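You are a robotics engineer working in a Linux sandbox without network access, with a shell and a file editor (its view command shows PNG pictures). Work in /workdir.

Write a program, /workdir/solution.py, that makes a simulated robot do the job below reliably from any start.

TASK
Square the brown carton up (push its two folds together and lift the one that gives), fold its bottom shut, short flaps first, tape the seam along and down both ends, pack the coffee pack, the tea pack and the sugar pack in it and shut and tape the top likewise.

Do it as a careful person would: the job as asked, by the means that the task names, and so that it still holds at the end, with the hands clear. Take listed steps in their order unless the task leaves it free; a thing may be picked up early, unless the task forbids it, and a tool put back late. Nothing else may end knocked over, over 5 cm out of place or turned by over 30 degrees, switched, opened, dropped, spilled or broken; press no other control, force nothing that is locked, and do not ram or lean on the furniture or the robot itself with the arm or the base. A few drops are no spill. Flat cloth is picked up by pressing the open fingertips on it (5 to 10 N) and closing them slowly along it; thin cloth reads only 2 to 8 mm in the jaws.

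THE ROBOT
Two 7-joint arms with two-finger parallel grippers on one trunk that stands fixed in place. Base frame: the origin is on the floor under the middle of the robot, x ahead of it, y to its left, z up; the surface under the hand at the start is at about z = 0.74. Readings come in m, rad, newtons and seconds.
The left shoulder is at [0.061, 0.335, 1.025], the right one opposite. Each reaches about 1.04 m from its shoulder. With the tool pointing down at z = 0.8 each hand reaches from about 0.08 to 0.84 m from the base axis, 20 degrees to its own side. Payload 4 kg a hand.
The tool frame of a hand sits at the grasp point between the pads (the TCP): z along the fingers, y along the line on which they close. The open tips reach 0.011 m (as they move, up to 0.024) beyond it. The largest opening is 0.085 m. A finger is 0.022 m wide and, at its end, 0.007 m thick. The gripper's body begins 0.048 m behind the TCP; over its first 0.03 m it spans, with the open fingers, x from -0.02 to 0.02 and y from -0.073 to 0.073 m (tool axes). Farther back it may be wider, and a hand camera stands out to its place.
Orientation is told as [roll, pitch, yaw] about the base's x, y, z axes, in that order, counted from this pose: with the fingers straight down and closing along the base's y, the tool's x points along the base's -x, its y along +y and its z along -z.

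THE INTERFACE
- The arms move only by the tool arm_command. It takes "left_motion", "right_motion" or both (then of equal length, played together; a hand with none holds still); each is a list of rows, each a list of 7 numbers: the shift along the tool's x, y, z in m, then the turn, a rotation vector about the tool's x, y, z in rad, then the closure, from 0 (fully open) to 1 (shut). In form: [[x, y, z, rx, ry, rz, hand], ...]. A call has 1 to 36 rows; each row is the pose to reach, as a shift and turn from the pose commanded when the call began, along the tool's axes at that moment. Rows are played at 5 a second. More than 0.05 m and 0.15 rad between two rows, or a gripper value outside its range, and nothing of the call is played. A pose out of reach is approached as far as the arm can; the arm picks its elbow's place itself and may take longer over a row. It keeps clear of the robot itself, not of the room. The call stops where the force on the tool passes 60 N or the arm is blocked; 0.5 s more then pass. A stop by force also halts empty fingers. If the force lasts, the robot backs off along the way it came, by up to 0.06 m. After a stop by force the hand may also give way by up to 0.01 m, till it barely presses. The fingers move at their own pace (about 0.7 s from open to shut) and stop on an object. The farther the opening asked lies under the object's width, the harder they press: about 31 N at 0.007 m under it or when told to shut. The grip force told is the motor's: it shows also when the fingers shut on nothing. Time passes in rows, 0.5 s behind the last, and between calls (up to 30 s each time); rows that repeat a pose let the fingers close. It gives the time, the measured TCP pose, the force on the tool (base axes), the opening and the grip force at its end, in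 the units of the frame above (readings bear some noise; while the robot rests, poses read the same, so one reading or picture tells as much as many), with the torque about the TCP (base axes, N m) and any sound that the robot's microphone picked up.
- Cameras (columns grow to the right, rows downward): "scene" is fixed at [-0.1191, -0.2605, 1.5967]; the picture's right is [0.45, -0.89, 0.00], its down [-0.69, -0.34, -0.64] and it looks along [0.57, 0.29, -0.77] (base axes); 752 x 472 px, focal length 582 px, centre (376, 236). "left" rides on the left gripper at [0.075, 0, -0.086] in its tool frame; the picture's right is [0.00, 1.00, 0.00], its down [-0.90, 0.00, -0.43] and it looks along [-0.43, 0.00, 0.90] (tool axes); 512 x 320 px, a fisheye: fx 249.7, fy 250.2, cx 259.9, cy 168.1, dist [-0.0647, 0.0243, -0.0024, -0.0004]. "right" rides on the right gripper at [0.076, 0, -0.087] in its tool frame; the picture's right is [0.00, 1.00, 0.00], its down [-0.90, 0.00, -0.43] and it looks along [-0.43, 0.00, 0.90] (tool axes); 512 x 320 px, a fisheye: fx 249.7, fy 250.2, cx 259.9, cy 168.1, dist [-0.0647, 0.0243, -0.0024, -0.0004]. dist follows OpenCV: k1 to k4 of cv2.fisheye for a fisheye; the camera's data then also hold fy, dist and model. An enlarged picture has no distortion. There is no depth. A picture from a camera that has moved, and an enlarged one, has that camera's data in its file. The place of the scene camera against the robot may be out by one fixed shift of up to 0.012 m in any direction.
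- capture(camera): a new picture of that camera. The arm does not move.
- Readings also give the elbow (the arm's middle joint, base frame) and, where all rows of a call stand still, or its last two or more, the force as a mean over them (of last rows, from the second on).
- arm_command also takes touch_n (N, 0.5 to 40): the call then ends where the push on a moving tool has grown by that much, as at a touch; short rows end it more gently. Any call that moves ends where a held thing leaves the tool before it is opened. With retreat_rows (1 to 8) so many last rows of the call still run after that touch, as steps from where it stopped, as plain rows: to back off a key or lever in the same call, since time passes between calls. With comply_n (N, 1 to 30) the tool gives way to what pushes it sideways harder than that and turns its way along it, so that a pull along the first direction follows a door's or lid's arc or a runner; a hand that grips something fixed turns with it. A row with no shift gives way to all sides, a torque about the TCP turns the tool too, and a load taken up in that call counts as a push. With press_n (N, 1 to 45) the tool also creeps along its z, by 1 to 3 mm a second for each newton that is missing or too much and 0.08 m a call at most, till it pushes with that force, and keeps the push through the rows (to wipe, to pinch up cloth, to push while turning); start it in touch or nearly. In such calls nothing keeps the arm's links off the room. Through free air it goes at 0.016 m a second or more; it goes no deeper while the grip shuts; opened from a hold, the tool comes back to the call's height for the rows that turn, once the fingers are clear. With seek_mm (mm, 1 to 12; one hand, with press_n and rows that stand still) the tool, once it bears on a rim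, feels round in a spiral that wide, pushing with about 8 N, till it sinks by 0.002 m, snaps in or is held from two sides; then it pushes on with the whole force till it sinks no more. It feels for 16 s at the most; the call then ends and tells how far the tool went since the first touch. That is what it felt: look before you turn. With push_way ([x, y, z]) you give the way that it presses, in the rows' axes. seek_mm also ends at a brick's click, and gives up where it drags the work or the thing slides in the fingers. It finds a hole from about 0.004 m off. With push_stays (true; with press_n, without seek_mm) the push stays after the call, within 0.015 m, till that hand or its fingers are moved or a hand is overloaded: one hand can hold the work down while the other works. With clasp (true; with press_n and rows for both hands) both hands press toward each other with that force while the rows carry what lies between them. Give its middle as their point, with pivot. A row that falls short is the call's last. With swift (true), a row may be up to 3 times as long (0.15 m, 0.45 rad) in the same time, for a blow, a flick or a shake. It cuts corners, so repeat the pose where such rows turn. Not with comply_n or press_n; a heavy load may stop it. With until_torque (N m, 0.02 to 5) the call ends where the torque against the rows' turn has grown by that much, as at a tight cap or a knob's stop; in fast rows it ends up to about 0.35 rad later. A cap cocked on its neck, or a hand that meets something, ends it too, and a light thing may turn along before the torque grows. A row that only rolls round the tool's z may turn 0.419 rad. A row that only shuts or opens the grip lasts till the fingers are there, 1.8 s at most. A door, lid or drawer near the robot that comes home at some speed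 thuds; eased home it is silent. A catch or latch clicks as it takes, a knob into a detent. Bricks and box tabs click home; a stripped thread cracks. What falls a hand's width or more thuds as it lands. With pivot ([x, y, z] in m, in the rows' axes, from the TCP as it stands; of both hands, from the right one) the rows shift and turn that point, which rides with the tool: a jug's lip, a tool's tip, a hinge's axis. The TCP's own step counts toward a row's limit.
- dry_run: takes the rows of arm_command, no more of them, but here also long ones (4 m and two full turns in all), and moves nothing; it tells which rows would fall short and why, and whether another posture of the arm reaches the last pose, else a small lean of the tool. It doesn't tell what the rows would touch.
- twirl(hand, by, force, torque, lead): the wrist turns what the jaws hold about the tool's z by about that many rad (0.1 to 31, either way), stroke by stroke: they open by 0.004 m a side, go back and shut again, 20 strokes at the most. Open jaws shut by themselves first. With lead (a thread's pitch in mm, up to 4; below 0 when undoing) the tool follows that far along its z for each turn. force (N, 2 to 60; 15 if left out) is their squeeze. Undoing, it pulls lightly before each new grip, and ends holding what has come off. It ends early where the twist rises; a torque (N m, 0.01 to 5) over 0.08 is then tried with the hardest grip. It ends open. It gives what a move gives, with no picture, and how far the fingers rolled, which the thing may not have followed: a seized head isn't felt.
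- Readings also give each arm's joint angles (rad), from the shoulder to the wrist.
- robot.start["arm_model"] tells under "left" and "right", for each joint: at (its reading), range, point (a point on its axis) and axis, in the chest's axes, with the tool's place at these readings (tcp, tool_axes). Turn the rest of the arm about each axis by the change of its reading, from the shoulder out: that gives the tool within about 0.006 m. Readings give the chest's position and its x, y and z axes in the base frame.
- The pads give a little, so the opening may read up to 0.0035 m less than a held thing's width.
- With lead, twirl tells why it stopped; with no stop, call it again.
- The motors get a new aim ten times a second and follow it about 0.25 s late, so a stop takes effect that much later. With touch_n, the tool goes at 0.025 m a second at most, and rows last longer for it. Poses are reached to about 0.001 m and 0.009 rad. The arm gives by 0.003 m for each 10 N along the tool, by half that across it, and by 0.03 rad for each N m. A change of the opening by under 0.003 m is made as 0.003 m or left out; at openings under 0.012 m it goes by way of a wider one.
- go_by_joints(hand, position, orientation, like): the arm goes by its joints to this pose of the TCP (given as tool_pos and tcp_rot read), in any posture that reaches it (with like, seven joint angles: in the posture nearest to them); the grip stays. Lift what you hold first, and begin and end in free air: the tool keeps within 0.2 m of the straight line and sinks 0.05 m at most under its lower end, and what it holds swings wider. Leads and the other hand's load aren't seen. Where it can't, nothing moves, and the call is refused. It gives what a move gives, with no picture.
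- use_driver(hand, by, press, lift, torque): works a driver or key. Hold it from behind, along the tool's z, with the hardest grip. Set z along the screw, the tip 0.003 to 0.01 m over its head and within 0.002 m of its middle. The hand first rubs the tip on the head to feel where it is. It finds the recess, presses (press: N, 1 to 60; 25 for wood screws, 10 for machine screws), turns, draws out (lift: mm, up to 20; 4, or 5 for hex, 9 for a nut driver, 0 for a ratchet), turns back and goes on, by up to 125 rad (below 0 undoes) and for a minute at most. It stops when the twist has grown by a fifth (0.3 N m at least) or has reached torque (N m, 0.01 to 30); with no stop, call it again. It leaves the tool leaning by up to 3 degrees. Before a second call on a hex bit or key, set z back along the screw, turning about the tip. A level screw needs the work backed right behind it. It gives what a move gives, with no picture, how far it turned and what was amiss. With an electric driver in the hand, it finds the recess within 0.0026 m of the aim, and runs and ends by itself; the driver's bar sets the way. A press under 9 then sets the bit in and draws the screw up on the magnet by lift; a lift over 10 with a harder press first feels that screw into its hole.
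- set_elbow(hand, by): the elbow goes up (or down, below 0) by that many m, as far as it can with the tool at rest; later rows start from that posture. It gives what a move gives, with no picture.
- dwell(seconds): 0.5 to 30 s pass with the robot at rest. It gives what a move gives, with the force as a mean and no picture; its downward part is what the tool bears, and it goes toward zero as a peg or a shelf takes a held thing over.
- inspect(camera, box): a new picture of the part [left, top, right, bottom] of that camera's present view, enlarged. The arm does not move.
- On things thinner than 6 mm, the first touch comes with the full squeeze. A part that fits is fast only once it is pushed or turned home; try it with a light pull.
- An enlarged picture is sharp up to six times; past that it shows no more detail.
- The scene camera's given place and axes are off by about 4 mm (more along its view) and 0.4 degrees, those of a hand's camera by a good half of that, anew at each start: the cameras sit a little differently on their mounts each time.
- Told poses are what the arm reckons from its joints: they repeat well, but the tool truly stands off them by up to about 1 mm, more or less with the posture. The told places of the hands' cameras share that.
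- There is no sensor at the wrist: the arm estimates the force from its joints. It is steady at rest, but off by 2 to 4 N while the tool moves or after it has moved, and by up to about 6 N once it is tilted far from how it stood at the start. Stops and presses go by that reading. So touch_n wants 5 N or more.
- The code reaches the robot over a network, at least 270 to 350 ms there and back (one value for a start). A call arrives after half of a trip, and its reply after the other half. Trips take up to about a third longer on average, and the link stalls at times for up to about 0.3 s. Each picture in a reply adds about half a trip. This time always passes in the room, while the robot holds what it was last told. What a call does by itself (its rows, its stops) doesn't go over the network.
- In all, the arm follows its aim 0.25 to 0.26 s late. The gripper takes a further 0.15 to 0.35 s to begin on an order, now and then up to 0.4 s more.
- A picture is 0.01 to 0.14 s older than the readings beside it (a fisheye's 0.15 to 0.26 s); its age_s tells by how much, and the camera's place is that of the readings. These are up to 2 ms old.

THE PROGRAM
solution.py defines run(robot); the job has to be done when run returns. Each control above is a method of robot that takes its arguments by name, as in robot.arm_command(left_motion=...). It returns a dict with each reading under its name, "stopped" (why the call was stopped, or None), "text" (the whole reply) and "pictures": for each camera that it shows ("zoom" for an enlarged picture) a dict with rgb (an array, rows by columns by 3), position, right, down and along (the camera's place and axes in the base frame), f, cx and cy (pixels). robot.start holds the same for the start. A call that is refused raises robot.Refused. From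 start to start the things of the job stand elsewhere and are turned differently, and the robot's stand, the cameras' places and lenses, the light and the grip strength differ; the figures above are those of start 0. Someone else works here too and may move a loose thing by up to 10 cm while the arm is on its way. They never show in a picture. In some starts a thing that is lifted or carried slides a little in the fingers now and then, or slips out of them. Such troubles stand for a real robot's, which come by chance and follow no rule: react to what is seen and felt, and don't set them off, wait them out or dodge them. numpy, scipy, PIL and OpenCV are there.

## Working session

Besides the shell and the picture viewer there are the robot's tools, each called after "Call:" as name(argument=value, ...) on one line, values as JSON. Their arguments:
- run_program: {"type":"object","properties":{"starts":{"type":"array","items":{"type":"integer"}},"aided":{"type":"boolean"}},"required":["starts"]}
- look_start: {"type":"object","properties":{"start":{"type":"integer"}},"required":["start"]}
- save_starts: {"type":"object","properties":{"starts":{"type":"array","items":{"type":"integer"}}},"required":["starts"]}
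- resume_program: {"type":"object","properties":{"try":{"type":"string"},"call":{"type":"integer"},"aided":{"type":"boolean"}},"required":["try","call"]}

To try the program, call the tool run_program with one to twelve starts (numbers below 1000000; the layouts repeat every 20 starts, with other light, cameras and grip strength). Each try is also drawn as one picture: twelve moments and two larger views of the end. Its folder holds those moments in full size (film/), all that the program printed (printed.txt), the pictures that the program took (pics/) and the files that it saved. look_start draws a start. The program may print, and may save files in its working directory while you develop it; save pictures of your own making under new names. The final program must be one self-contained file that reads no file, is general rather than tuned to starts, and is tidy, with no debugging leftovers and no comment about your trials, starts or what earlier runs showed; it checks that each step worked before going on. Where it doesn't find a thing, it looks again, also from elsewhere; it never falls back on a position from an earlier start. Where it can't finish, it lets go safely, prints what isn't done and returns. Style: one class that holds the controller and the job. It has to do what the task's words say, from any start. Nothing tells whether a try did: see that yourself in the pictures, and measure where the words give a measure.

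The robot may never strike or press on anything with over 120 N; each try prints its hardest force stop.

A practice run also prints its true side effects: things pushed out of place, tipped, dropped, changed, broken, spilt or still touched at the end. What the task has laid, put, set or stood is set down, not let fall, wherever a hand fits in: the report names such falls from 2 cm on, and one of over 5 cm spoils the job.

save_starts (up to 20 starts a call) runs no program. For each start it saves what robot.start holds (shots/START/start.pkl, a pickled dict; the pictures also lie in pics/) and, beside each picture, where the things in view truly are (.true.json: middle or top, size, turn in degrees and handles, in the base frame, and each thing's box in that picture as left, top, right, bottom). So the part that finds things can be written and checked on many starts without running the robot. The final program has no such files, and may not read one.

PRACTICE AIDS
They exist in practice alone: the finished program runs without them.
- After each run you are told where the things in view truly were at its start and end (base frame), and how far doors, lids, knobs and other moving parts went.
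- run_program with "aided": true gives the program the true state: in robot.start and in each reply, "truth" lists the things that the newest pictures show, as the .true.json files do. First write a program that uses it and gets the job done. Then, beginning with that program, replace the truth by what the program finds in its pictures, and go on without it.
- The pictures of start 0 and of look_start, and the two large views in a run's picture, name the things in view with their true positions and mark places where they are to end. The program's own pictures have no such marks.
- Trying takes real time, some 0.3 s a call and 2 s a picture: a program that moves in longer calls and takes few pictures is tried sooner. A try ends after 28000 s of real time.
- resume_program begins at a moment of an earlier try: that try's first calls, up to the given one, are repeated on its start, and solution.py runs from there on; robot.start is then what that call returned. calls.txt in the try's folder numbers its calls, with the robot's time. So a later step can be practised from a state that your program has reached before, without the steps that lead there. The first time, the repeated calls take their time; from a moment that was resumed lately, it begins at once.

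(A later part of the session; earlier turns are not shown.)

```bash
cd /workdir && sed -n 1,420p solution.py
```

```text
"""Square up a flat carton, shut and tape its bottom, pack it, and shut and tape its top.

All seeing is done with the two hand cameras, by fitting the outlines of things to their colours.
A pose of a hand is (position, axes) or (position, axes, opening); a place on the table is (x, y, yaw).
Folded card springs back, so creases are bent past their place where they can be, and held till they have set.
Each seam gets two strips of tape, one from each end wall, with the carton turned round between them.
"""
import re

import cv2
import numpy as np
from scipy.spatial.transform import Rotation

X, Y, Z = np.eye(3)
rad = np.radians
HANDS = ("left", "right")
SIDE = {"left": 1.0, "right": -1.0}
DOWN = np.diag([-1.0, 1.0, -1.0])
TABLE = 0.74
CLEAR = TABLE + 0.35                    # above this height the hands travel freely
WRIST = 0.309                           # from the wrist to the grasp point

LONG, SHORT = 0.1018, 0.0718            # from the carton's middle to the middle of its end and side walls
BOARD = 0.0035                          # the thickness of its card
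BOTTOM_RIM, TOP_RIM = 0.173, 0.1045     # height of the upper creases: standing on the top flaps, and on the bottom
PACKS = {"coffee": ("red", (0.090, 0.052, 0.040)),      # colour and size, in the order of packing
         "tea": ("green", (0.085, 0.050, 0.038)),
         "sugar": ("yellow", (0.088, 0.054, 0.032))}

HUB_RADIUS, HANDLE_WIDTH = 0.036, 0.022
GRIP_FROM_HUB = np.array([-0.070, -0.0265, 0.030])    # in the axes of the gun as it lies, from the table up
HANDLE_END = np.array([-0.156, 0.0265, 0.028])        # likewise, where it lies plate up
HUB = np.array([0.070, -0.0265, -0.028])              # these three in the axes of the hand that holds it
ROLLER = np.array([0.177, 0.0325, 0.001])
GUN_CORNERS = np.array([[0.19, 0.04, 0.03], [0.18, 0.0, 0.03], [0.1, -0.075, 0.03]])

COLOURS = {"red": (2, 15, 0.16, 0.06), "brown": (31, 8, 0.24, 0.06),    # hue, its spread, least saturation and value
           "yellow": (46, 9.5, 0.24, 0.3), "green": (125, 55, 0.085, 0.06)}
SWEEPS = ((0.45, 0.05), (0.54, 0.12), (0.36, 0.12))     # how far ahead and how much wider the hands look over the table
CELL = 0.005                            # the maps of the table have cells of this size, at the points of GRID
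GRID = np.dstack([*np.meshgrid(0.1 + CELL * np.arange(180), -0.9 + CELL * np.arange(300), indexing="ij"),
                  np.full((180, 300), TABLE)])


class Failed(Exception):
    """A step could not be done."""


class Slipped(Failed):
    """What a hand held is no longer in it."""


# ---- geometry

def vec(*a):
    return np.array(a, float)


def unit(v):
    return v / np.linalg.norm(v)


def turn(axis, angle):
    """The matrix of a turn about an axis."""
    x, y, z = unit(np.asarray(axis, float))
    k = np.array([[0, -z, y], [z, 0, -x], [-y, x, 0]])
    return np.eye(3) + np.sin(angle) * k + (1 - np.cos(angle)) * k @ k


def rotvec(matrix):
    return Rotation.from_matrix(matrix).as_rotvec()


def heading(yaw):
    return vec(np.cos(yaw), np.sin(yaw), 0)


def wrap(angle, period=np.pi):
    return (angle + period / 2) % period - period / 2


def on_table(place, offset=(0, 0, 0)):
    """A point given in the axes of a place on the table."""
    return vec(place[0], place[1], TABLE) + np.asarray(offset) @ turn(Z, place[2]).T


def axes(z, x):
    """Tool axes with the fingers along z and the camera on the side x."""
    z = unit(z)
    x = unit(x - z * (x @ z))
    return np.column_stack([x, np.cross(z, x), z])


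def leaning(out, degrees, camera):
    """Axes of a hand that points down and leans toward `out`."""
    return axes(-Z * np.cos(rad(degrees)) - out * np.sin(rad(degrees)), camera)


def tip_at(point, R, opening, edge=0.0):
    """The pose with the fingertips at a point: their middle, their edge on the camera's side (1) or the other (-1)."""
    length = np.interp(opening, [0, 0.02, 0.035, 0.05, 0.07, 0.085], [0.024, 0.0235, 0.0225, 0.0205, 0.016, 0.011])
    return point - 0.011 * edge * R[:, 0] - length * R[:, 2], R, opening


def gun_grip(place, upturned=False):
    """The pose of the hand on the handle of the lying tape gun."""
    return on_table(place, HANDLE_END if upturned else GRIP_FROM_HUB), axes(-Z, heading(place[2]))


def moved(pose, by):
    return (pose[0] + by, *pose[1:])


def closure(opening):
    return float(np.clip(1 - opening / 0.085, 0, 1))


# ---- the outlines of things

def cuboid(low, high, step=0.012):
    """Points along the edges of a block, each with the normals of the two faces that meet there."""
    low, high, rows = vec(*low), vec(*high), []
    for k in range(3):
        i, j = (k + 1) % 3, (k + 2) % 3
        count = round((high[k] - low[k]) / step)
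        for n in range(count):
            for a, b in ((-1, -1), (-1, 1), (1, -1), (1, 1)):
                share = np.zeros(3)
                share[[k, i, j]] = (n + 0.5) / count, a > 0, b > 0
                rows.append([low + share * (high - low), a * np.eye(3)[i], b * np.eye(3)[j]])
    return np.array(rows)


def block(length, width, height, floor=0.0, step=0.012):
    """The outline of a block about the middle of its foot."""
    return cuboid((-length / 2, -width / 2, floor), (length / 2, width / 2, floor + height), step)


def ring(radius, height):
    """The outline of a level circle."""
    return np.array([[radius * d + height * Z, d, d] for d in map(heading, np.arange(24) * np.pi / 12)])


def gun_outline(upturned):
    """The red parts of the lying tape gun that show from above, about its hub."""
    if upturned:
        hub = ring(HUB_RADIUS, 0.05)
        return np.vstack([hub[hub[:, 0, 1] < -0.017], cuboid((-0.191, 0.0155, 0.004), (-0.081, 0.0375, 0.034))])
    handle = cuboid((-0.191, -0.0375, 0.013), (-0.059, -0.0155, 0.045))
    return np.vstack([ring(HUB_RADIUS, 0.058), handle[handle[:, 0, 0] < -0.066]])


def handle_outline(degrees):
    """The gun's handle about its tail end, sloping down to the nose; it slopes up where the gun stands on its edge."""
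    width, height = (0.011, 0.016) if degrees >= 0 else (0.016, 0.011)
    edges = cuboid((-0.02, -width, -height), (0.105, width, height)) @ turn(Y, rad(degrees)).T
    edges[:, 0, 2] += max(0.025 + 0.27 * np.sin(rad(degrees)), 0.018)
    return edges


def tube_outline(degrees):
    """The carton lying on its front wall, opened by this angle, about the middle of that wall."""
    c, s = np.cos(rad(degrees)), np.sin(rad(degrees))
    shear = np.array([[1, 0, 0], [0, 1, -c], [0, 0, s]])
    edges = block(0.241, 0.2 + 2 * BOARD * s, 0.14 + 2 * BOARD * s)
    normals = edges[:, 1:] @ np.linalg.inv(shear)
    return np.concatenate([edges[:, :1] @ shear.T, normals / np.linalg.norm(normals, axis=2, keepdims=True)], 1)


def walls_outline(rim, skew=0.0):
    """The foot and the corners of the standing carton, its seam along x and its end walls this far out of square."""
    edges = block(2 * LONG, 2 * SHORT, rim)
    edges[:, 0, 0] += skew * edges[:, 0, 1]
    return edges[edges[:, 0, 2] < rim - 0.001]


# ---- pictures and maps

def sample(view, image, points):
    """What an image of a fisheye view holds at a two-dimensional array of points in the room."""
    d = points - view["position"]
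    x, y, z = d @ view["right"], d @ view["down"], d @ view["along"]
    r = np.hypot(x, y) + 1e-9
    angle = np.arctan2(r, z)
    scale = angle * np.polyval([*view["dist"][::-1], 1], angle * angle) / r
    u, v = view["cx"] + view["f"] * x * scale, view["cy"] + view["fy"] * y * scale
    return cv2.remap(image, u.astype(np.float32), v.astype(np.float32), cv2.INTER_LINEAR)


def tint(view, colour, fill=0.0):
    """From 0 to 1, how surely each pixel has a colour; `fill` closes labels of about that half width."""
    hue, spread, palest, darkest = COLOURS[colour]
    h, s, v = np.moveaxis(cv2.cvtColor(view["colour"], cv2.COLOR_RGB2HSV), 2, 0)
    image = (np.clip((spread - abs(wrap(h - hue, 360))) / 3 + 0.5, 0, 1) * np.clip(1.5 * s / palest - 1, 0, 1)
             * np.clip(1.5 * v / darkest - 1, 0, 1)).astype(np.float32)
    size = 2 * int(fill * view["f"] / (view["position"][2] - TABLE)) + 1
    return cv2.morphologyEx(image, cv2.MORPH_CLOSE, cv2.getStructuringElement(cv2.MORPH_ELLIPSE, (size, size)))


def agreement(view, image, outline, places, reach):
    """For each place, the share of the silhouette that has the colour just inside it and not just outside."""
    c, s = np.cos(places[:, 2:]), np.sin(places[:, 2:])
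    points, a, b = (np.stack([c * v[:, 0] - s * v[:, 1], s * v[:, 0] + c * v[:, 1], 0 * c + v[:, 2]], -1)
                    for v in outline.swapaxes(0, 1))
    points += np.c_[places[:, :2], np.full(len(places), TABLE)][:, None]
    sight = view["position"] - points
    shows = (((a * sight).sum(-1) > 0) != ((b * sight).sum(-1) > 0)) | (outline[:, 1] == outline[:, 2]).all(1)
    out = 0.7 * reach * (a + b)
    contrast = sample(view, image, points - out) - sample(view, image, points + out)
    return (shows * contrast).sum(1) / np.maximum(shows.sum(1), 1)


def rating(views, images, outline, place, reach=0.004):
    """The agreement of an outline at one place, summed over the views."""
    return sum(agreement(view, image, outline, place[None], reach)[0] for view, image in zip(views, images))


def fit(views, images, outline, guess, span, swing):
    """The place within span and swing of a guess where an outline suits the images best, and how well."""
    size = np.hypot(*outline[:, 0, :2].T).max()
    place, step = vec(*guess), span / 3
    shifts, turns = 3, int(np.ceil(swing * size / step))
    while step > 0.0003:
        grid = np.mgrid[-shifts:shifts + 1, -shifts:shifts + 1, -turns:turns + 1].reshape(3, -1).T
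        places = place + grid * vec(step, step, step / size)
        scores = sum(agreement(v, i, outline, places, max(1.2 * step, 0.002)) for v, i in zip(views, images))
        place = places[scores >= scores.max() - 0.004].mean(0) if step < span / 4 else places[scores.argmax()]
        step, shifts, turns = step / 2, 2, 2
    return place, max(agreement(v, i, outline, place[None], 0.004)[0] for v, i in zip(views, images))


def best_place(views, colour, outline, width, area, swing=np.pi / 2, fill=0.0):
    """Try an outline on the patches of its colour that are about this wide; the best place and its score."""
    images = [tint(view, colour, fill) for view in views]
    seen = np.max([sample(v, i, GRID + outline[:, 0, 2].max() * Z) for v, i in zip(views, images)], 0) * area
    peak = cv2.GaussianBlur(seen, (0, 0), 0.4 * width / CELL) - cv2.GaussianBlur(seen, (0, 0), 1.2 * width / CELL)
    tops = np.argwhere((peak == cv2.dilate(peak, np.ones((9, 9), np.uint8))) & (peak > 0.08))
    fits = [fit(views, images, outline, (*GRID[i, j, :2], 0), 0.018 + 0.12 * width, swing)
            for i, j in sorted(tops, key=lambda top: -peak[top[0], top[1]])[:4]]
    place, score = max(fits, key=lambda f: f[1], default=(np.zeros(3), 0))
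    return vec(place[0], place[1], wrap(place[2], 2 * swing)), score


def morph(cells, operation, size):
    return cv2.morphologyEx(cells.astype(np.uint8), operation, np.ones((size, size), np.uint8))


def bare_top(views):
    """Where the table's near edge is, and the cells of the map in which its grey top shows."""
    red, green, blue = np.moveaxis([sample(view, view["colour"], GRID) for view in views], 3, 0)
    light = (red + green + blue) / 3
    step = np.log((light[:, 2:72] + 0.02) / (light[:, :70] + 0.02)) * (light[:, :70] > 0.02)
    edge = GRID[np.median(step[:, :, 60:220], axis=2).sum(0).argmax() + 1, 0, 0]
    grey = (red - blue < 0.028 * (red + blue + 0.02)) & (light > 0.17) & (green < 1.1 * red + 0.03)
    return edge, np.any([morph(cells, cv2.MORPH_OPEN, 5) for cells in grey], 0) & (GRID[..., 0] > edge)


def patch(place, low, high):
    """The cells of the table's map under a rectangle given in the axes of a place."""
    local = (GRID - on_table(place)) @ turn(Z, place[2])
    return ((local[..., :2] >= low) & (local[..., :2] <= high)).all(-1)


def distance_to(cells):
    """For each cell of the map the distance to these cells, below zero within them."""
    outside, inside = (cv2.distanceTransform(m.astype(np.uint8), cv2.DIST_L2, 5) for m in (~cells, cells))
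    return CELL * (np.minimum(outside, 1000) - inside)


def distance_from(place):
    """For each cell of the map the distance to a place."""
    return np.linalg.norm(GRID - on_table(place), axis=2)


def lookup(chart, points):
    """What a map of the table holds under these points."""
    cell = np.round((np.asarray(points)[..., :2] - GRID[0, 0, :2]) / CELL).astype(int)
    return chart[np.clip(cell[..., 0], 0, chart.shape[0] - 1), np.clip(cell[..., 1], 0, chart.shape[1] - 1)]


class CartonPacker:
    """The controller of both arms, and the job."""

    def __init__(self, robot):
        self.robot = robot
        self.now = dict(robot.start)
        self.model = robot.start["arm_model"]
        self.chest = vec(*robot.start["chest position"])
        self.p, self.R = {}, {}                         # each hand's commanded position and axes, then its opening
        self.g = {hand: self.opening(hand) for hand in HANDS}
        self.held = dict.fromkeys(HANDS, 0.0)           # the width of what each hand holds
        self.clasping = False                           # whether the carton is between the hands
        self.heard = []                                 # the sounds of the tape
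        self.cast = dict.fromkeys(HANDS, np.ones(3))    # the colour cast of each camera
        self.places = {}                                # where each thing was last seen or put
        self.stances = {}                               # each pack's length, width, height and floor as it stands
        self.fallen = set()                             # the packs that may not be lying flat on the table
        self.bench = self.room = self.tall = None       # maps: the table top, its free part, what stands up on it
        self.spot = self.slide_path = None              # where the carton is worked on, and its way there
        self.views = None                               # the last views of the standing carton
        self.gun_home = None                            # where the gun lay at first
        self.upturned = False                           # whether the gun was last seen lying plate up
        self.seat, self.slid = HUB, np.zeros(3)         # where its hub was when gripped, and how far it has moved
        self.strips = [False, False]                    # whether a whole strip was laid from each end of the seam
        for hand in HANDS:
            self.resync(hand)

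    # ---- the arms

    def call(self, control, **args):
        reply = getattr(self.robot, control)(**args)
        self.now.update(reply)
        return reply

    def measured(self, hand):
        R = Rotation.from_euler("xyz", self.now[hand + "_tcp_rot"]).as_matrix() @ DOWN
        return vec(*self.now[hand + "_tool_pos"]), R

    def resync(self, hand):
        """Take the measured pose for the commanded one, as the robot does after a stop."""
        self.p[hand], self.R[hand] = self.measured(hand)

    def opening(self, hand):
        return self.now[hand + "_gripper_width"]

    def force(self, hand):
        return vec(*self.now[hand + "_force"])

    def from_shoulder(self, hand, point):
        """The level way from a shoulder to a point."""
        return (point - self.chest - self.model[hand]["point"][1]) * vec(1, 1, 0)

    def reach(self, points):
        """How far points are from the left shoulder, whose hand takes the packs."""
        return np.linalg.norm(self.from_shoulder("left", points), axis=-1)

    def lean_to_reach(self, hand, point):
        """The turn that leans an upright hand toward its shoulder as far as a distant point needs."""
        way = self.from_shoulder(hand, point)
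        return turn(np.cross(way, Z), rad(np.interp(np.linalg.norm(way), [0.64, 0.88], [0, 30])))

    def forward(self, hand, q):
        """The tool's pose at these joint angles, and a point on each joint's axis with its direction."""
        m = self.model[hand]
        R, t, points, spins = np.eye(3), self.chest, [], []
        for axis, point, at, angle in zip(m["axis"], np.array(m["point"]), m["at"], q):
            points.append(R @ point + t)
            spins.append(R @ axis)
            step = turn(axis, angle - at)
            R, t = R @ step, t + R @ (point - step @ point)
        return R @ m["tcp"] + t, R @ np.array(m["tool_axes"]).T, np.array(points), np.array(spins)

    def inverse(self, hand, pose, q, rounds):
        """Joint angles near q for a pose, elbow up and out, and how far they miss it."""
        low, high = np.array(self.model[hand]["range"]).T
        for k in range(rounds):
            at, facing, points, spins = self.forward(hand, q)
            miss = np.r_[pose[0] - at, 0.3 * rotvec(pose[1] @ facing.T)]
            jacobian = np.vstack([np.cross(spins, at - points).T, 0.3 * spins.T])
            solver = jacobian.T @ np.linalg.inv(jacobian @ jacobian.T + 1e-4 * np.eye(6))
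            step = solver @ miss
            if k < rounds - 5:
                wish = -3 * ((2 * q - low - high) / (high - low)) ** 11
                wish[:3] += np.cross(spins[:3], points[3] - points[:3]) @ vec(0, 0.5 * SIDE[hand], 4)
                step += 0.15 * (np.eye(7) - solver @ jacobian) @ wish
            q = np.clip(q + step * min(1, 0.4 / (abs(step).max() + 1e-9)), low, high)
        return q, np.linalg.norm(miss)

    def posture(self, hand, poses):
        """The joint angles from which a list of poses is followed most comfortably, and their cost."""
        m = self.model[hand]
        low, high = np.array(m["range"]).T
        wrist = self.from_shoulder(hand, poses[0][0] - WRIST * poses[0][1][:, 2])
        swing = np.arctan2(wrist[1], wrist[0]) * np.sign(m["axis"][0][2])
        found = []
        for forearm in (0, 1.4, -1.4):
            for roll in (-1.6, 1.6):
                first = q = self.inverse(hand, poses[0], vec(swing, 0.5, 0, 1.4, forearm, 1.2, roll), 40)[0]
                costs = []
                for pose in poses:
                    q, miss = self.inverse(hand, pose, q, 12)
                    tight = np.maximum(0, 0.6 - np.minimum(q - low, high - q))
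                    costs.append(100 * miss + 3 * tight @ tight + 0.1 * (abs(q[2]) + abs(q[4]))
                                 + (q[1] < -0.3) + 0.5 * (q[5] < 0))
                found.append((first, max(costs)))
        return min(found, key=lambda f: f[1])

    def overhead(self, hand, pose, height=CLEAR, reach=0.55):
        """A pose above the given one, at least this high, and drawn in till the wrist is within this reach."""
        way = self.from_shoulder(hand, pose[0] - WRIST * pose[1][:, 2])
        p = pose[0] - unit(way) * max(0, np.linalg.norm(way) - reach)
        return vec(p[0], p[1], max(p[2], height)), pose[1]

    def rise(self, *hands):
        """Take hands up to where they travel freely."""
        low = [hand for hand in hands if self.p[hand][2] < CLEAR - 0.01]
        if low:
            self.follow({hand: [self.overhead(hand, (self.p[hand], self.R[hand]))] for hand in low})

    def approach(self, routes):
        """Bring hands from above to the first pose of their routes, in postures that suit the rest."""
        self.rise(*routes)
        for hand, route in routes.items():
            p, R = self.overhead(hand, route[0])
            q = self.posture(hand, [(p, R), *route])[0]
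            try:
                reply = self.call("go_by_joints", hand=hand, position=p.tolist(), like=q.tolist(),
                                  orientation=Rotation.from_matrix(R @ DOWN).as_euler("xyz").tolist())
            except self.robot.Refused:
                start, at = vec(*self.now[hand + "_joint angles"]), self.p[hand]
                self.move(hand, *((at + s * (p - at), self.forward(hand, start + s * (q - start))[1])
                                  for s in np.arange(1, 8) / 8), (p, R))
                continue
            if reply["stopped"]:
                self.resync(hand)
                raise Failed(f"the {hand} arm was stopped: {reply['stopped']}")
            self.p[hand], self.R[hand] = p, R
        self.follow({hand: route[:1] for hand, route in routes.items()})

    def follow(self, poses, speed=0.2, spin=0.6, **options):
```

Call:
run_program(starts=[212,213,214,215,216,217,218,219,220,221,222,223])

```text
start 212: the program ran to its end; ended at 1610 s after 546 calls; force stops 0; side effects: none; picture: runs/070_start212/film.png
truly, at the start (base frame, m): brown carton middle [0.548, -0.066, 0.742], turned -103.0 degrees; coffee pack middle [0.369, 0.11, 0.76], turned 2.0 degrees; brown carton inside top [0.504, -0.056, 0.813], turned -103.0 degrees; tea pack middle [0.356, 0.227, 0.759], turned 166.0 degrees; sugar pack middle [0.531, 0.14, 0.756], turned -40.0 degrees; brown carton back wall middle [0.515, -0.202, 0.751], turned to 178.0 degrees (shut 90.0, open 0.0); brown carton right wall middle [0.508, -0.231, 0.744], turned to 2.0 degrees (shut 90.0, open 0.0); brown carton back bottom flap middle [0.431, -0.182, 0.751], turned to 0.0 degrees (shut 90.0, open 0.0); brown carton back top flap middle [0.599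, -0.222, 0.751], turned to 0.0 degrees (shut 90.0, open 0.0); brown carton right bottom flap middle [0.428, -0.212, 0.744], turned to -0.0 degrees (shut 90.0, open 0.0); brown carton left wall middle [0.554, -0.037, 0.748], turned to 2.0 degrees (shut 90.0, open 0.0); brown carton front bottom flap middle [0.464, -0.046, 0.742], turned to 0.0 degrees (shut 90.0, open 0.0); brown carton front top flap middle [0.632, -0.086, 0.742], turned to 0.0 degrees (shut 90.0, open 0.0); brown carton left bottom flap middle [0.474, -0.017, 0.748], turned to 0.0 degrees (shut 90.0, open 0.0); red tape gun middle [0.507, -0.392, 0.769], turned 25.0 degrees; brown carton left top flap middle [0.635, -0.056, 0.748], turned to 0.0 degrees (shut 90.0, open 0.0)
truly, at the end (base frame, m): brown carton middle [0.521, -0.016, 0.792], turned -91.0 degrees; brown carton left top flap middle [0.451, 0.052, 0.839], turned to 89.9 degrees (shut 90.0, open 0.0); brown carton right top flap middle [0.449, -0.081, 0.839], turned to 89.9 degrees (shut 90.0, open 0.0); brown carton left wall middle [0.451, 0.087, 0.792], turned to 90.4 degrees (shut 90.0, open 0.0); brown carton right wall middle [0.448, -0.116, 0.792], turned to 90.4 degrees (shut 90.0, open 0.0); brown carton back top flap middle [0.414, -0.013, 0.843], turned to 90.2 degrees (shut 90.0, open 0.0); brown carton front top flap middle [0.486, -0.016, 0.843], turned to 90.2 degrees (shut 90.0, open 0.0); brown carton back wall middle [0.378, -0.012, 0.792], turned to 89.6 degrees (shut 90.0, open 0.0); red tape gun middle [0.509, -0.39, 0.769], turned 26.0 degrees; carton leaflet middle [0.784, -0.135, 0.873], turned -90.0 degrees
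truly, parts that move: brown carton back wall turns from 90 (shut) to 0 (open) degrees: 178 at the start, 45 to 178 on the way, 89.6 at the end; brown carton right wall turns from 90 (shut) to 0 (open) degrees: 2 at the start, 2 to 135 on the way, 90.4 at the end; brown carton back bottom flap turns from 90 (shut) to 0 (open) degrees: 0 at the start, 0 to 90.3 on the way, 90 at the end; brown carton back top flap turns from 90 (shut) to 0 (open) degrees: 0 at the start, -1.3 to 91.2 on the way, 90.2 at the end; brown carton right bottom flap turns from 90 (shut) to 0 (open) degrees: -0 at the start, -0 to 148.2 on the way, 89.7 at the end; brown carton left wall turns from 90 (shut) to 0 (open) degrees: 2 at the start, 2 to 135 on the way, 90.4 at the end; brown carton front bottom flap turns from 90 (shut) to 0 (open) degrees: 0 at the start, 0 to 90.3 on the way, 90 at the end; brown carton front top flap turns from 90 (shut) to 0 (open) degrees: 0 at the start, -1.4 to 90.3 on the way, 90.2 at the end
Done: find the things
Done: make room for the carton
Done: square the carton up
Done: fold the bottom shut
Done: tape the bottom
Done: turn the carton upright
Done: pack the coffee, the tea and the sugar
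Done: fold the top shut
Done: tape the top

start 213: the program ran to its end; ended at 751 s after 284 calls; force stops 0; side effects: none; picture: runs/070_start213/film.png
truly, at the start (base frame, m): brown carton middle [0.538, -0.103, 0.742], turned -110.0 degrees; coffee pack middle [0.442, 0.057, 0.76], turned -172.0 degrees; brown carton inside top [0.496, -0.088, 0.813], turned -110.0 degrees; tea pack middle [0.487, 0.193, 0.759], turned 65.0 degrees; sugar pack middle [0.678, 0.146, 0.756], turned -170.0 degrees; brown carton back top flap middle [0.571, -0.264, 0.751], turned to 0.0 degrees (shut 90.0, open 0.0); red tape gun middle [0.498, -0.446, 0.769], turned 19.0 degrees; brown carton back wall middle [0.49, -0.235, 0.751], turned to 178.0 degrees (shut 90.0, open 0.0); brown carton back bottom flap middle [0.409, -0.205, 0.751], turned to 0.0 degrees (shut 90.0, open 0.0); brown carton front top flap middle [0.619, -0.133, 0.742], turned to 0.0 degrees (shut 90.0, open 0.0); brown carton left top flap middle [0.626, -0.103, 0.748], turned to 0.0 degrees (shut 90.0, open 0.0); brown carton left wall middle [0.548, -0.075, 0.748], turned to 2.0 degrees (shut 90.0, open 0.0); brown carton front bottom flap middle [0.457, -0.074, 0.742], turned to 0.0 degrees (shut 90.0, open 0.0); carton leaflet middle [0.819, -0.144, 0.873], turned -92.0 degrees; brown carton left bottom flap middle [0.471, -0.047, 0.748], turned to 0.0 degrees (shut 90.0, open 0.0); serving board middle [0.53, 0.415, 0.748], turned -90.0 degrees
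truly, at the end (base frame, m): brown carton middle [0.378, -0.124, 0.861], turned -37.0 degrees; coffee pack middle [0.602, 0.226, 0.76], turned -180.0 degrees; tea pack middle [0.487, 0.193, 0.759], turned 65.0 degrees; sugar pack middle [0.678, 0.146, 0.756], turned -170.0 degrees; brown carton back bottom flap middle [0.449, -0.033, 0.934], turned to 52.7 degrees (shut 90.0, open 0.0); brown carton left bottom flap middle [0.369, -0.028, 0.909], turned to 88.1 degrees (shut 90.0, open 0.0); brown carton front bottom flap middle [0.395, -0.101, 0.934], turned to 52.9 degrees (shut 90.0, open 0.0); brown carton left wall middle [0.341, -0.006, 0.861], turned to 88.9 degrees (shut 90.0, open 0.0); brown carton back wall middle [0.466, -0.011, 0.861], turned to 91.1 degrees (shut 90.0, open 0.0); brown carton right bottom flap middle [0.475, -0.107, 0.909], turned to 89.2 degrees (shut 90.0, open 0.0); brown carton right wall middle [0.503, -0.129, 0.861], turned to 88.9 degrees (shut 90.0, open 0.0); brown carton left top flap middle [0.341, -0.006, 0.779], turned to 0.0 degrees (shut 90.0, open 0.0); brown carton back top flap middle [0.466, -0.011, 0.775], turned to -0.0 degrees (shut 90.0, open 0.0); brown carton front top flap middle [0.377, -0.124, 0.775], turned to -0.7 degrees (shut 90.0, open 0.0); red tape gun middle [0.355, -0.208, 0.827], turned 130.0 degrees; brown carton right top flap middle [0.497, -0.124, 0.78], turned to 13.5 degrees (shut 90.0, open 0.0)
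truly, parts that move: brown carton back top flap turns from 90 (shut) to 0 (open) degrees: 0 at the start, -0.4 to 0.9 on the way, -0 at the end; brown carton back wall turns from 90 (shut) to 0 (open) degrees: 178 at the start, 45 to 178 on the way, 91.1 at the end; brown carton back bottom flap turns from 90 (shut) to 0 (open) degrees: 0 at the start, 0 to 90.3 on the way, 52.7 at the end; brown carton front top flap turns from 90 (shut) to 0 (open) degrees: 0 at the start, -2.3 to 1.1 on the way, -0.7 at the end; brown carton left top flap turns from 90 (shut) to 0 (open) degrees: 0 at the start, 0 to 0 on the way, 0 at the end; brown carton left wall turns from 90 (shut) to 0 (open) degrees: 2 at the start, 2 to 135 on the way, 88.9 at the end; brown carton front bottom flap turns from 90 (shut) to 0 (open) degrees: 0 at the start, 0 to 90.3 on the way, 52.9 at the end; brown carton left bottom flap turns from 90 (shut) to 0 (open) degrees: 0 at the start, 0 to 148.1 on the way, 88.1 at the end
Done: find the things
Done: make room for the carton
Done: square the carton up
Done: fold the bottom shut
The hands look for the tape gun, because the right hand lost what it held.
Stopped, because the gun is nowhere to be seen. Not done: tape the bottom; turn the carton upright; pack the coffee, the tea and the sugar; fold the top shut; tape the top

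start 214: the program ran to its end; ended at 1513 s after 525 calls; force stops 0; side effects: none; picture: runs/070_start214/film.png
truly, at the start (base frame, m): brown carton middle [0.495, -0.093, 0.742], turned -93.0 degrees; coffee pack middle [0.385, 0.126, 0.76], turned 52.0 degrees; brown carton inside top [0.451, -0.09, 0.813], turned -93.0 degrees; tea pack middle [0.458, 0.24, 0.759], turned 15.0 degrees; sugar pack middle [0.652, 0.224, 0.756], turned -135.0 degrees; brown carton left wall middle [0.497, -0.063, 0.748], turned to 2.0 degrees (shut 90.0, open 0.0); brown carton back wall middle [0.488, -0.233, 0.751], turned to 178.0 degrees (shut 90.0, open 0.0); brown carton left top flap middle [0.579, -0.067, 0.748], turned to 0.0 degrees (shut 90.0, open 0.0); brown carton front top flap middle [0.582, -0.097, 0.742], turned to 0.0 degrees (shut 90.0, open 0.0); brown carton back top flap middle [0.574, -0.237, 0.751], turned to 0.0 degrees (shut 90.0, open 0.0); brown carton right wall middle [0.486, -0.263, 0.744], turned to 2.0 degrees (shut 90.0, open 0.0); brown carton right top flap middle [0.569, -0.267, 0.744], turned to -0.0 degrees (shut 90.0, open 0.0); brown carton left bottom flap middle [0.415, -0.058, 0.748], turned to 0.0 degrees (shut 90.0, open 0.0); brown carton front bottom flap middle [0.409, -0.088, 0.742], turned to 0.0 degrees (shut 90.0, open 0.0); brown carton back bottom flap middle [0.402, -0.228, 0.751], turned to 0.0 degrees (shut 90.0, open 0.0); carton leaflet middle [0.765, -0.076, 0.873], turned -84.0 degrees
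truly, at the end (base frame, m): brown carton middle [0.522, -0.093, 0.792], turned -91.0 degrees; brown carton right top flap middle [0.449, -0.156, 0.839], turned to 89.9 degrees (shut 90.0, open 0.0); brown carton left top flap middle [0.45, -0.024, 0.839], turned to 89.9 degrees (shut 90.0, open 0.0); brown carton left wall middle [0.451, 0.012, 0.792], turned to 91.1 degrees (shut 90.0, open 0.0); brown carton right wall middle [0.448, -0.192, 0.792], turned to 91.1 degrees (shut 90.0, open 0.0); brown carton front top flap middle [0.486, -0.092, 0.843], turned to 90.2 degrees (shut 90.0, open 0.0); brown carton back top flap middle [0.414, -0.088, 0.843], turned to 90.2 degrees (shut 90.0, open 0.0); brown carton back wall middle [0.378, -0.088, 0.792], turned to 88.9 degrees (shut 90.0, open 0.0); red tape gun middle [0.626, -0.457, 0.769], turned 6.0 degrees
truly, parts that move: brown carton left wall turns from 90 (shut) to 0 (open) degrees: 2 at the start, 2 to 135 on the way, 91.1 at the end; brown carton back wall turns from 90 (shut) to 0 (open) degrees: 178 at the start, 45 to 178 on the way, 88.9 at the end; brown carton left top flap turns from 90 (shut) to 0 (open) degrees: 0 at the start, 0 to 105.2 on the way, 89.9 at the end; brown carton front top flap turns from 90 (shut) to 0 (open) degrees: 0 at the start, -1 to 90.3 on the way, 90.2 at the end; brown carton back top flap turns from 90 (shut) to 0 (open) degrees: 0 at the start, -0.1 to 91.1 on the way, 90.2 at the end; brown carton right wall turns from 90 (shut) to 0 (open) degrees: 2 at the start, 2 to 135 on the way, 91.1 at the end; brown carton right top flap turns from 90 (shut) to 0 (open) degrees: -0 at the start, -0 to 105.8 on the way, 89.9 at the end; brown carton left bottom flap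 turns from 90 (shut) to 0 (open) degrees: 0 at the start, 0 to 148.8 on the way, 89.7 at the end
Done: find the things
Done: make room for the carton
Done: square the carton up
Done: fold the bottom shut
Done: tape the bottom
Done: turn the carton upright
Done: pack the coffee, the tea and the sugar
Done: fold the top shut
Done: tape the top

start 215: the program ran to its end; ended at 1287 s after 450 calls; force stops 0; side effects: none; picture: runs/070_start215/film.png
truly, at the start (base frame, m): brown carton middle [0.444, -0.155, 0.742], turned -100.0 degrees; coffee pack middle [0.368, 0.005, 0.76], turned 171.0 degrees; brown carton inside top [0.4, -0.147, 0.813], turned -100.0 degrees; tea pack middle [0.556, 0.065, 0.759], turned -80.0 degrees; sugar pack middle [0.346, 0.099, 0.756], turned 10.0 degrees; brown carton back top flap middle [0.505, -0.307, 0.751], turned to 0.0 degrees (shut 90.0, open 0.0); brown carton back wall middle [0.42, -0.292, 0.751], turned to 178.0 degrees (shut 90.0, open 0.0); brown carton back bottom flap middle [0.335, -0.278, 0.751], turned to 0.0 degrees (shut 90.0, open 0.0); brown carton front top flap middle [0.529, -0.169, 0.742], turned to 0.0 degrees (shut 90.0, open 0.0); carton leaflet middle [0.752, -0.384, 0.873], turned -89.0 degrees; serving board middle [0.48, 0.315, 0.748], turned -90.0 degrees; brown carton left top flap middle [0.53, -0.139, 0.748], turned to 0.0 degrees (shut 90.0, open 0.0); brown carton left wall middle [0.449, -0.125, 0.748], turned to 2.0 degrees (shut 90.0, open 0.0); brown carton front bottom flap middle [0.359, -0.14, 0.742], turned to 0.0 degrees (shut 90.0, open 0.0); red tape gun middle [0.466, -0.589, 0.769], turned 12.0 degrees; brown carton left bottom flap middle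 [0.368, -0.111, 0.748], turned to 0.0 degrees (shut 90.0, open 0.0)
truly, at the end (base frame, m): brown carton middle [0.516, -0.138, 0.792], turned -93.0 degrees; coffee pack middle [0.633, -0.021, 0.76], turned 0.0 degrees; tea pack middle [0.557, 0.066, 0.759], turned -80.0 degrees; sugar pack middle [0.346, 0.099, 0.756], turned 10.0 degrees; brown carton left top flap middle [0.448, -0.039, 0.875], turned to 5.4 degrees (shut 90.0, open 0.0); brown carton right top flap middle [0.439, -0.234, 0.874], turned to 9.3 degrees (shut 90.0, open 0.0); brown carton back top flap middle [0.372, -0.137, 0.879], turned to 0.3 degrees (shut 90.0, open 0.0); brown carton front top flap middle [0.516, -0.138, 0.879], turned to -0.9 degrees (shut 90.0, open 0.0); brown carton left wall middle [0.448, -0.036, 0.792], turned to 87.8 degrees (shut 90.0, open 0.0); brown carton right wall middle [0.439, -0.239, 0.792], turned to 87.8 degrees (shut 90.0, open 0.0); brown carton back wall middle [0.372, -0.137, 0.792], turned to 92.2 degrees (shut 90.0, open 0.0); brown carton left bottom flap middle [0.448, -0.071, 0.746], turned to 89.9 degrees (shut 90.0, open 0.0); brown carton right bottom flap middle [0.439, -0.204, 0.746], turned to 89.9 degrees (shut 90.0, open 0.0); brown carton front bottom flap middle [0.48, -0.137, 0.742], turned to 90.2 degrees (shut 90.0, open 0.0); brown carton back bottom flap middle [0.407, -0.138, 0.742], turned to 90.0 degrees (shut 90.0, open 0.0); red tape gun middle [0.469, -0.59, 0.769], turned 12.0 degrees
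truly, parts that move: brown carton back top flap turns from 90 (shut) to 0 (open) degrees: 0 at the start, -0.3 to 1.9 on the way, 0.3 at the end; brown carton back wall turns from 90 (shut) to 0 (open) degrees: 178 at the start, 45 to 178 on the way, 92.2 at the end; brown carton back bottom flap turns from 90 (shut) to 0 (open) degrees: 0 at the start, 0 to 90.3 on the way, 90 at the end; brown carton front top flap turns from 90 (shut) to 0 (open) degrees: 0 at the start, -1.6 to 1.4 on the way, -0.9 at the end; brown carton left top flap turns from 90 (shut) to 0 (open) degrees: 0 at the start, 0 to 19.8 on the way, 5.4 at the end; brown carton left wall turns from 90 (shut) to 0 (open) degrees: 2 at the start, 2 to 135 on the way, 87.8 at the end; brown carton front bottom flap turns from 90 (shut) to 0 (open) degrees: 0 at the start, 0 to 90.4 on the way, 90.2 at the end; brown carton left bottom flap turns from 90 (shut) to 0 (open) degrees: 0 at the start, 0 to 148.1 on the way, 89.9 at the end
Done: find the things
Done: make room for the carton
Done: square the carton up
Done: fold the bottom shut
Done: tape the bottom
Done: turn the carton upright
Stopped, because the packs do not go into the carton. Not done: pack the coffee, the tea and the sugar; fold the top shut; tape the top

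start 216: the program ran to its end; ended at 1631 s after 575 calls; force stops 0; side effects: none; picture: runs/070_start216/film.png
truly, at the start (base frame, m): coffee pack middle [0.34, 0.184, 0.76], turned 42.0 degrees; brown carton inside top [0.446, -0.096, 0.813], turned -100.0 degrees; tea pack middle [0.445, 0.08, 0.759], turned 96.0 degrees; sugar pack middle [0.553, 0.088, 0.756], turned -145.0 degrees; brown carton back wall middle [0.466, -0.241, 0.751], turned to 178.0 degrees (shut 90.0, open 0.0); brown carton back top flap middle [0.551, -0.256, 0.751], turned to 0.0 degrees (shut 90.0, open 0.0); brown carton back bottom flap middle [0.381, -0.227, 0.751], turned to 0.0 degrees (shut 90.0, open 0.0); red tape gun middle [0.447, -0.454, 0.769], turned 20.0 degrees; brown carton front top flap middle [0.575, -0.118, 0.742], turned to 0.0 degrees (shut 90.0, open 0.0); brown carton left wall middle [0.495, -0.074, 0.748], turned to 2.0 degrees (shut 90.0, open 0.0); brown carton left top flap middle [0.576, -0.088, 0.748], turned to 0.0 degrees (shut 90.0, open 0.0); brown carton front bottom flap middle [0.405, -0.089, 0.742], turned to 0.0 degrees (shut 90.0, open 0.0); brown carton left bottom flap middle [0.414, -0.06, 0.748], turned to 0.0 degrees (shut 90.0, open 0.0); carton leaflet middle [0.763, -0.14, 0.873], turned -91.0 degrees
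truly, at the end (base frame, m): brown carton middle [0.522, -0.084, 0.792], turned -91.0 degrees; brown carton left top flap middle [0.453, -0.019, 0.839], turned to 89.9 degrees (shut 90.0, open 0.0); brown carton right top flap middle [0.448, -0.152, 0.839], turned to 89.9 degrees (shut 90.0, open 0.0); brown carton left wall middle [0.452, 0.016, 0.792], turned to 88.0 degrees (shut 90.0, open 0.0); brown carton right wall middle [0.449, -0.187, 0.792], turned to 88.0 degrees (shut 90.0, open 0.0); brown carton front top flap middle [0.487, -0.084, 0.843], turned to 90.2 degrees (shut 90.0, open 0.0); brown carton back top flap middle [0.414, -0.087, 0.843], turned to 90.2 degrees (shut 90.0, open 0.0); red tape gun middle [0.443, -0.461, 0.769], turned 20.0 degrees; brown carton back wall middle [0.379, -0.087, 0.792], turned to 92.0 degrees (shut 90.0, open 0.0); carton leaflet middle [0.763, -0.14, 0.873], turned -91.0 degrees
truly, parts that move: brown carton back wall turns from 90 (shut) to 0 (open) degrees: 178 at the start, 45 to 178 on the way, 92 at the end; brown carton back top flap turns from 90 (shut) to 0 (open) degrees: 0 at the start, -0.9 to 90.9 on the way, 90.2 at the end; brown carton back bottom flap turns from 90 (shut) to 0 (open) degrees: 0 at the start, 0 to 90.3 on the way, 90 at the end; brown carton front top flap turns from 90 (shut) to 0 (open) degrees: 0 at the start, -0.4 to 90.3 on the way, 90.2 at the end; brown carton left wall turns from 90 (shut) to 0 (open) degrees: 2 at the start, 2 to 135 on the way, 88 at the end; brown carton left top flap turns from 90 (shut) to 0 (open) degrees: 0 at the start, 0 to 105.3 on the way, 89.9 at the end; brown carton front bottom flap turns from 90 (shut) to 0 (open) degrees: 0 at the start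, 0 to 90.3 on the way, 90 at the end; brown carton left bottom flap turns from 90 (shut) to 0 (open) degrees: 0 at the start, 0 to 148.2 on the way, 89.7 at the end
Done: find the things
Done: make room for the carton
Done: square the carton up
Done: fold the bottom shut
Done: tape the bottom
Done: turn the carton upright
Done: pack the coffee, the tea and the sugar
Done: fold the top shut
Done: tape the top

start 217: the program ran to its end; ended at 1608 s after 560 calls; force stops 0; side effects: none; picture: runs/070_start217/film.png
truly, at the start (base frame, m): brown carton middle [0.54, -0.069, 0.742], turned -91.0 degrees; coffee pack middle [0.39, 0.178, 0.76], turned 109.0 degrees; brown carton inside top [0.496, -0.068, 0.813], turned -91.0 degrees; tea pack middle [0.508, 0.192, 0.759], turned -45.0 degrees; sugar pack middle [0.732, 0.132, 0.756], turned 21.0 degrees; brown carton back wall middle [0.538, -0.209, 0.751], turned to 178.0 degrees (shut 90.0, open 0.0); brown carton back bottom flap middle [0.451, -0.208, 0.751], turned to 0.0 degrees (shut 90.0, open 0.0); brown carton right wall middle [0.537, -0.239, 0.744], turned to 2.0 degrees (shut 90.0, open 0.0); brown carton right bottom flap middle [0.455, -0.238, 0.744], turned to -0.0 degrees (shut 90.0, open 0.0); brown carton back top flap middle [0.624, -0.211, 0.751], turned to 0.0 degrees (shut 90.0, open 0.0); brown carton right top flap middle [0.62, -0.241, 0.744], turned to -0.0 degrees (shut 90.0, open 0.0); brown carton front bottom flap middle [0.454, -0.068, 0.742], turned to 0.0 degrees (shut 90.0, open 0.0); brown carton left wall middle [0.541, -0.039, 0.748], turned to 2.0 degrees (shut 90.0, open 0.0); brown carton left bottom flap middle [0.458, -0.038, 0.748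], turned to 0.0 degrees (shut 90.0, open 0.0); brown carton front top flap middle [0.627, -0.071, 0.742], turned to 0.0 degrees (shut 90.0, open 0.0); brown carton left top flap middle [0.623, -0.041, 0.748], turned to 0.0 degrees (shut 90.0, open 0.0)
truly, at the end (base frame, m): brown carton middle [0.522, -0.049, 0.792], turned -91.0 degrees; brown carton right top flap middle [0.449, -0.114, 0.839], turned to 89.8 degrees (shut 90.0, open 0.0); brown carton left top flap middle [0.451, 0.018, 0.839], turned to 89.8 degrees (shut 90.0, open 0.0); brown carton right wall middle [0.448, -0.15, 0.792], turned to 90.0 degrees (shut 90.0, open 0.0); brown carton left wall middle [0.452, 0.054, 0.792], turned to 90.0 degrees (shut 90.0, open 0.0); brown carton front top flap middle [0.486, -0.048, 0.843], turned to 90.2 degrees (shut 90.0, open 0.0); brown carton back top flap middle [0.414, -0.047, 0.843], turned to 90.1 degrees (shut 90.0, open 0.0); brown carton back wall middle [0.378, -0.046, 0.792], turned to 90.0 degrees (shut 90.0, open 0.0); red tape gun middle [0.539, -0.396, 0.769], turned -17.0 degrees; serving board middle [0.53, 0.415, 0.748], turned -90.0 degrees
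truly, parts that move: brown carton back wall turns from 90 (shut) to 0 (open) degrees: 178 at the start, 45.4 to 178 on the way, 90 at the end; brown carton back bottom flap turns from 90 (shut) to 0 (open) degrees: 0 at the start, 0 to 90.3 on the way, 90 at the end; brown carton right wall turns from 90 (shut) to 0 (open) degrees: 2 at the start, 2 to 134.6 on the way, 90 at the end; brown carton right bottom flap turns from 90 (shut) to 0 (open) degrees: -0 at the start, -0 to 148.5 on the way, 89.7 at the end; brown carton back top flap turns from 90 (shut) to 0 (open) degrees: 0 at the start, -0.2 to 90.8 on the way, 90.1 at the end; brown carton right top flap turns from 90 (shut) to 0 (open) degrees: -0 at the start, -0 to 106.4 on the way, 89.8 at the end; brown carton front bottom flap turns from 90 (shut) to 0 (open) degrees: 0 at the start, 0 to 90.3 on the way, 90 at the end; brown carton left wall turns from 90 (shut) to 0 (open) degrees: 2 at the start, 2 to 134.6 on the way, 90 at the end
Done: find the things
Done: make room for the carton
Done: square the carton up
Done: fold the bottom shut
Done: tape the bottom
Done: turn the carton upright
Done: pack the coffee, the tea and the sugar
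Done: fold the top shut
Done: tape the top

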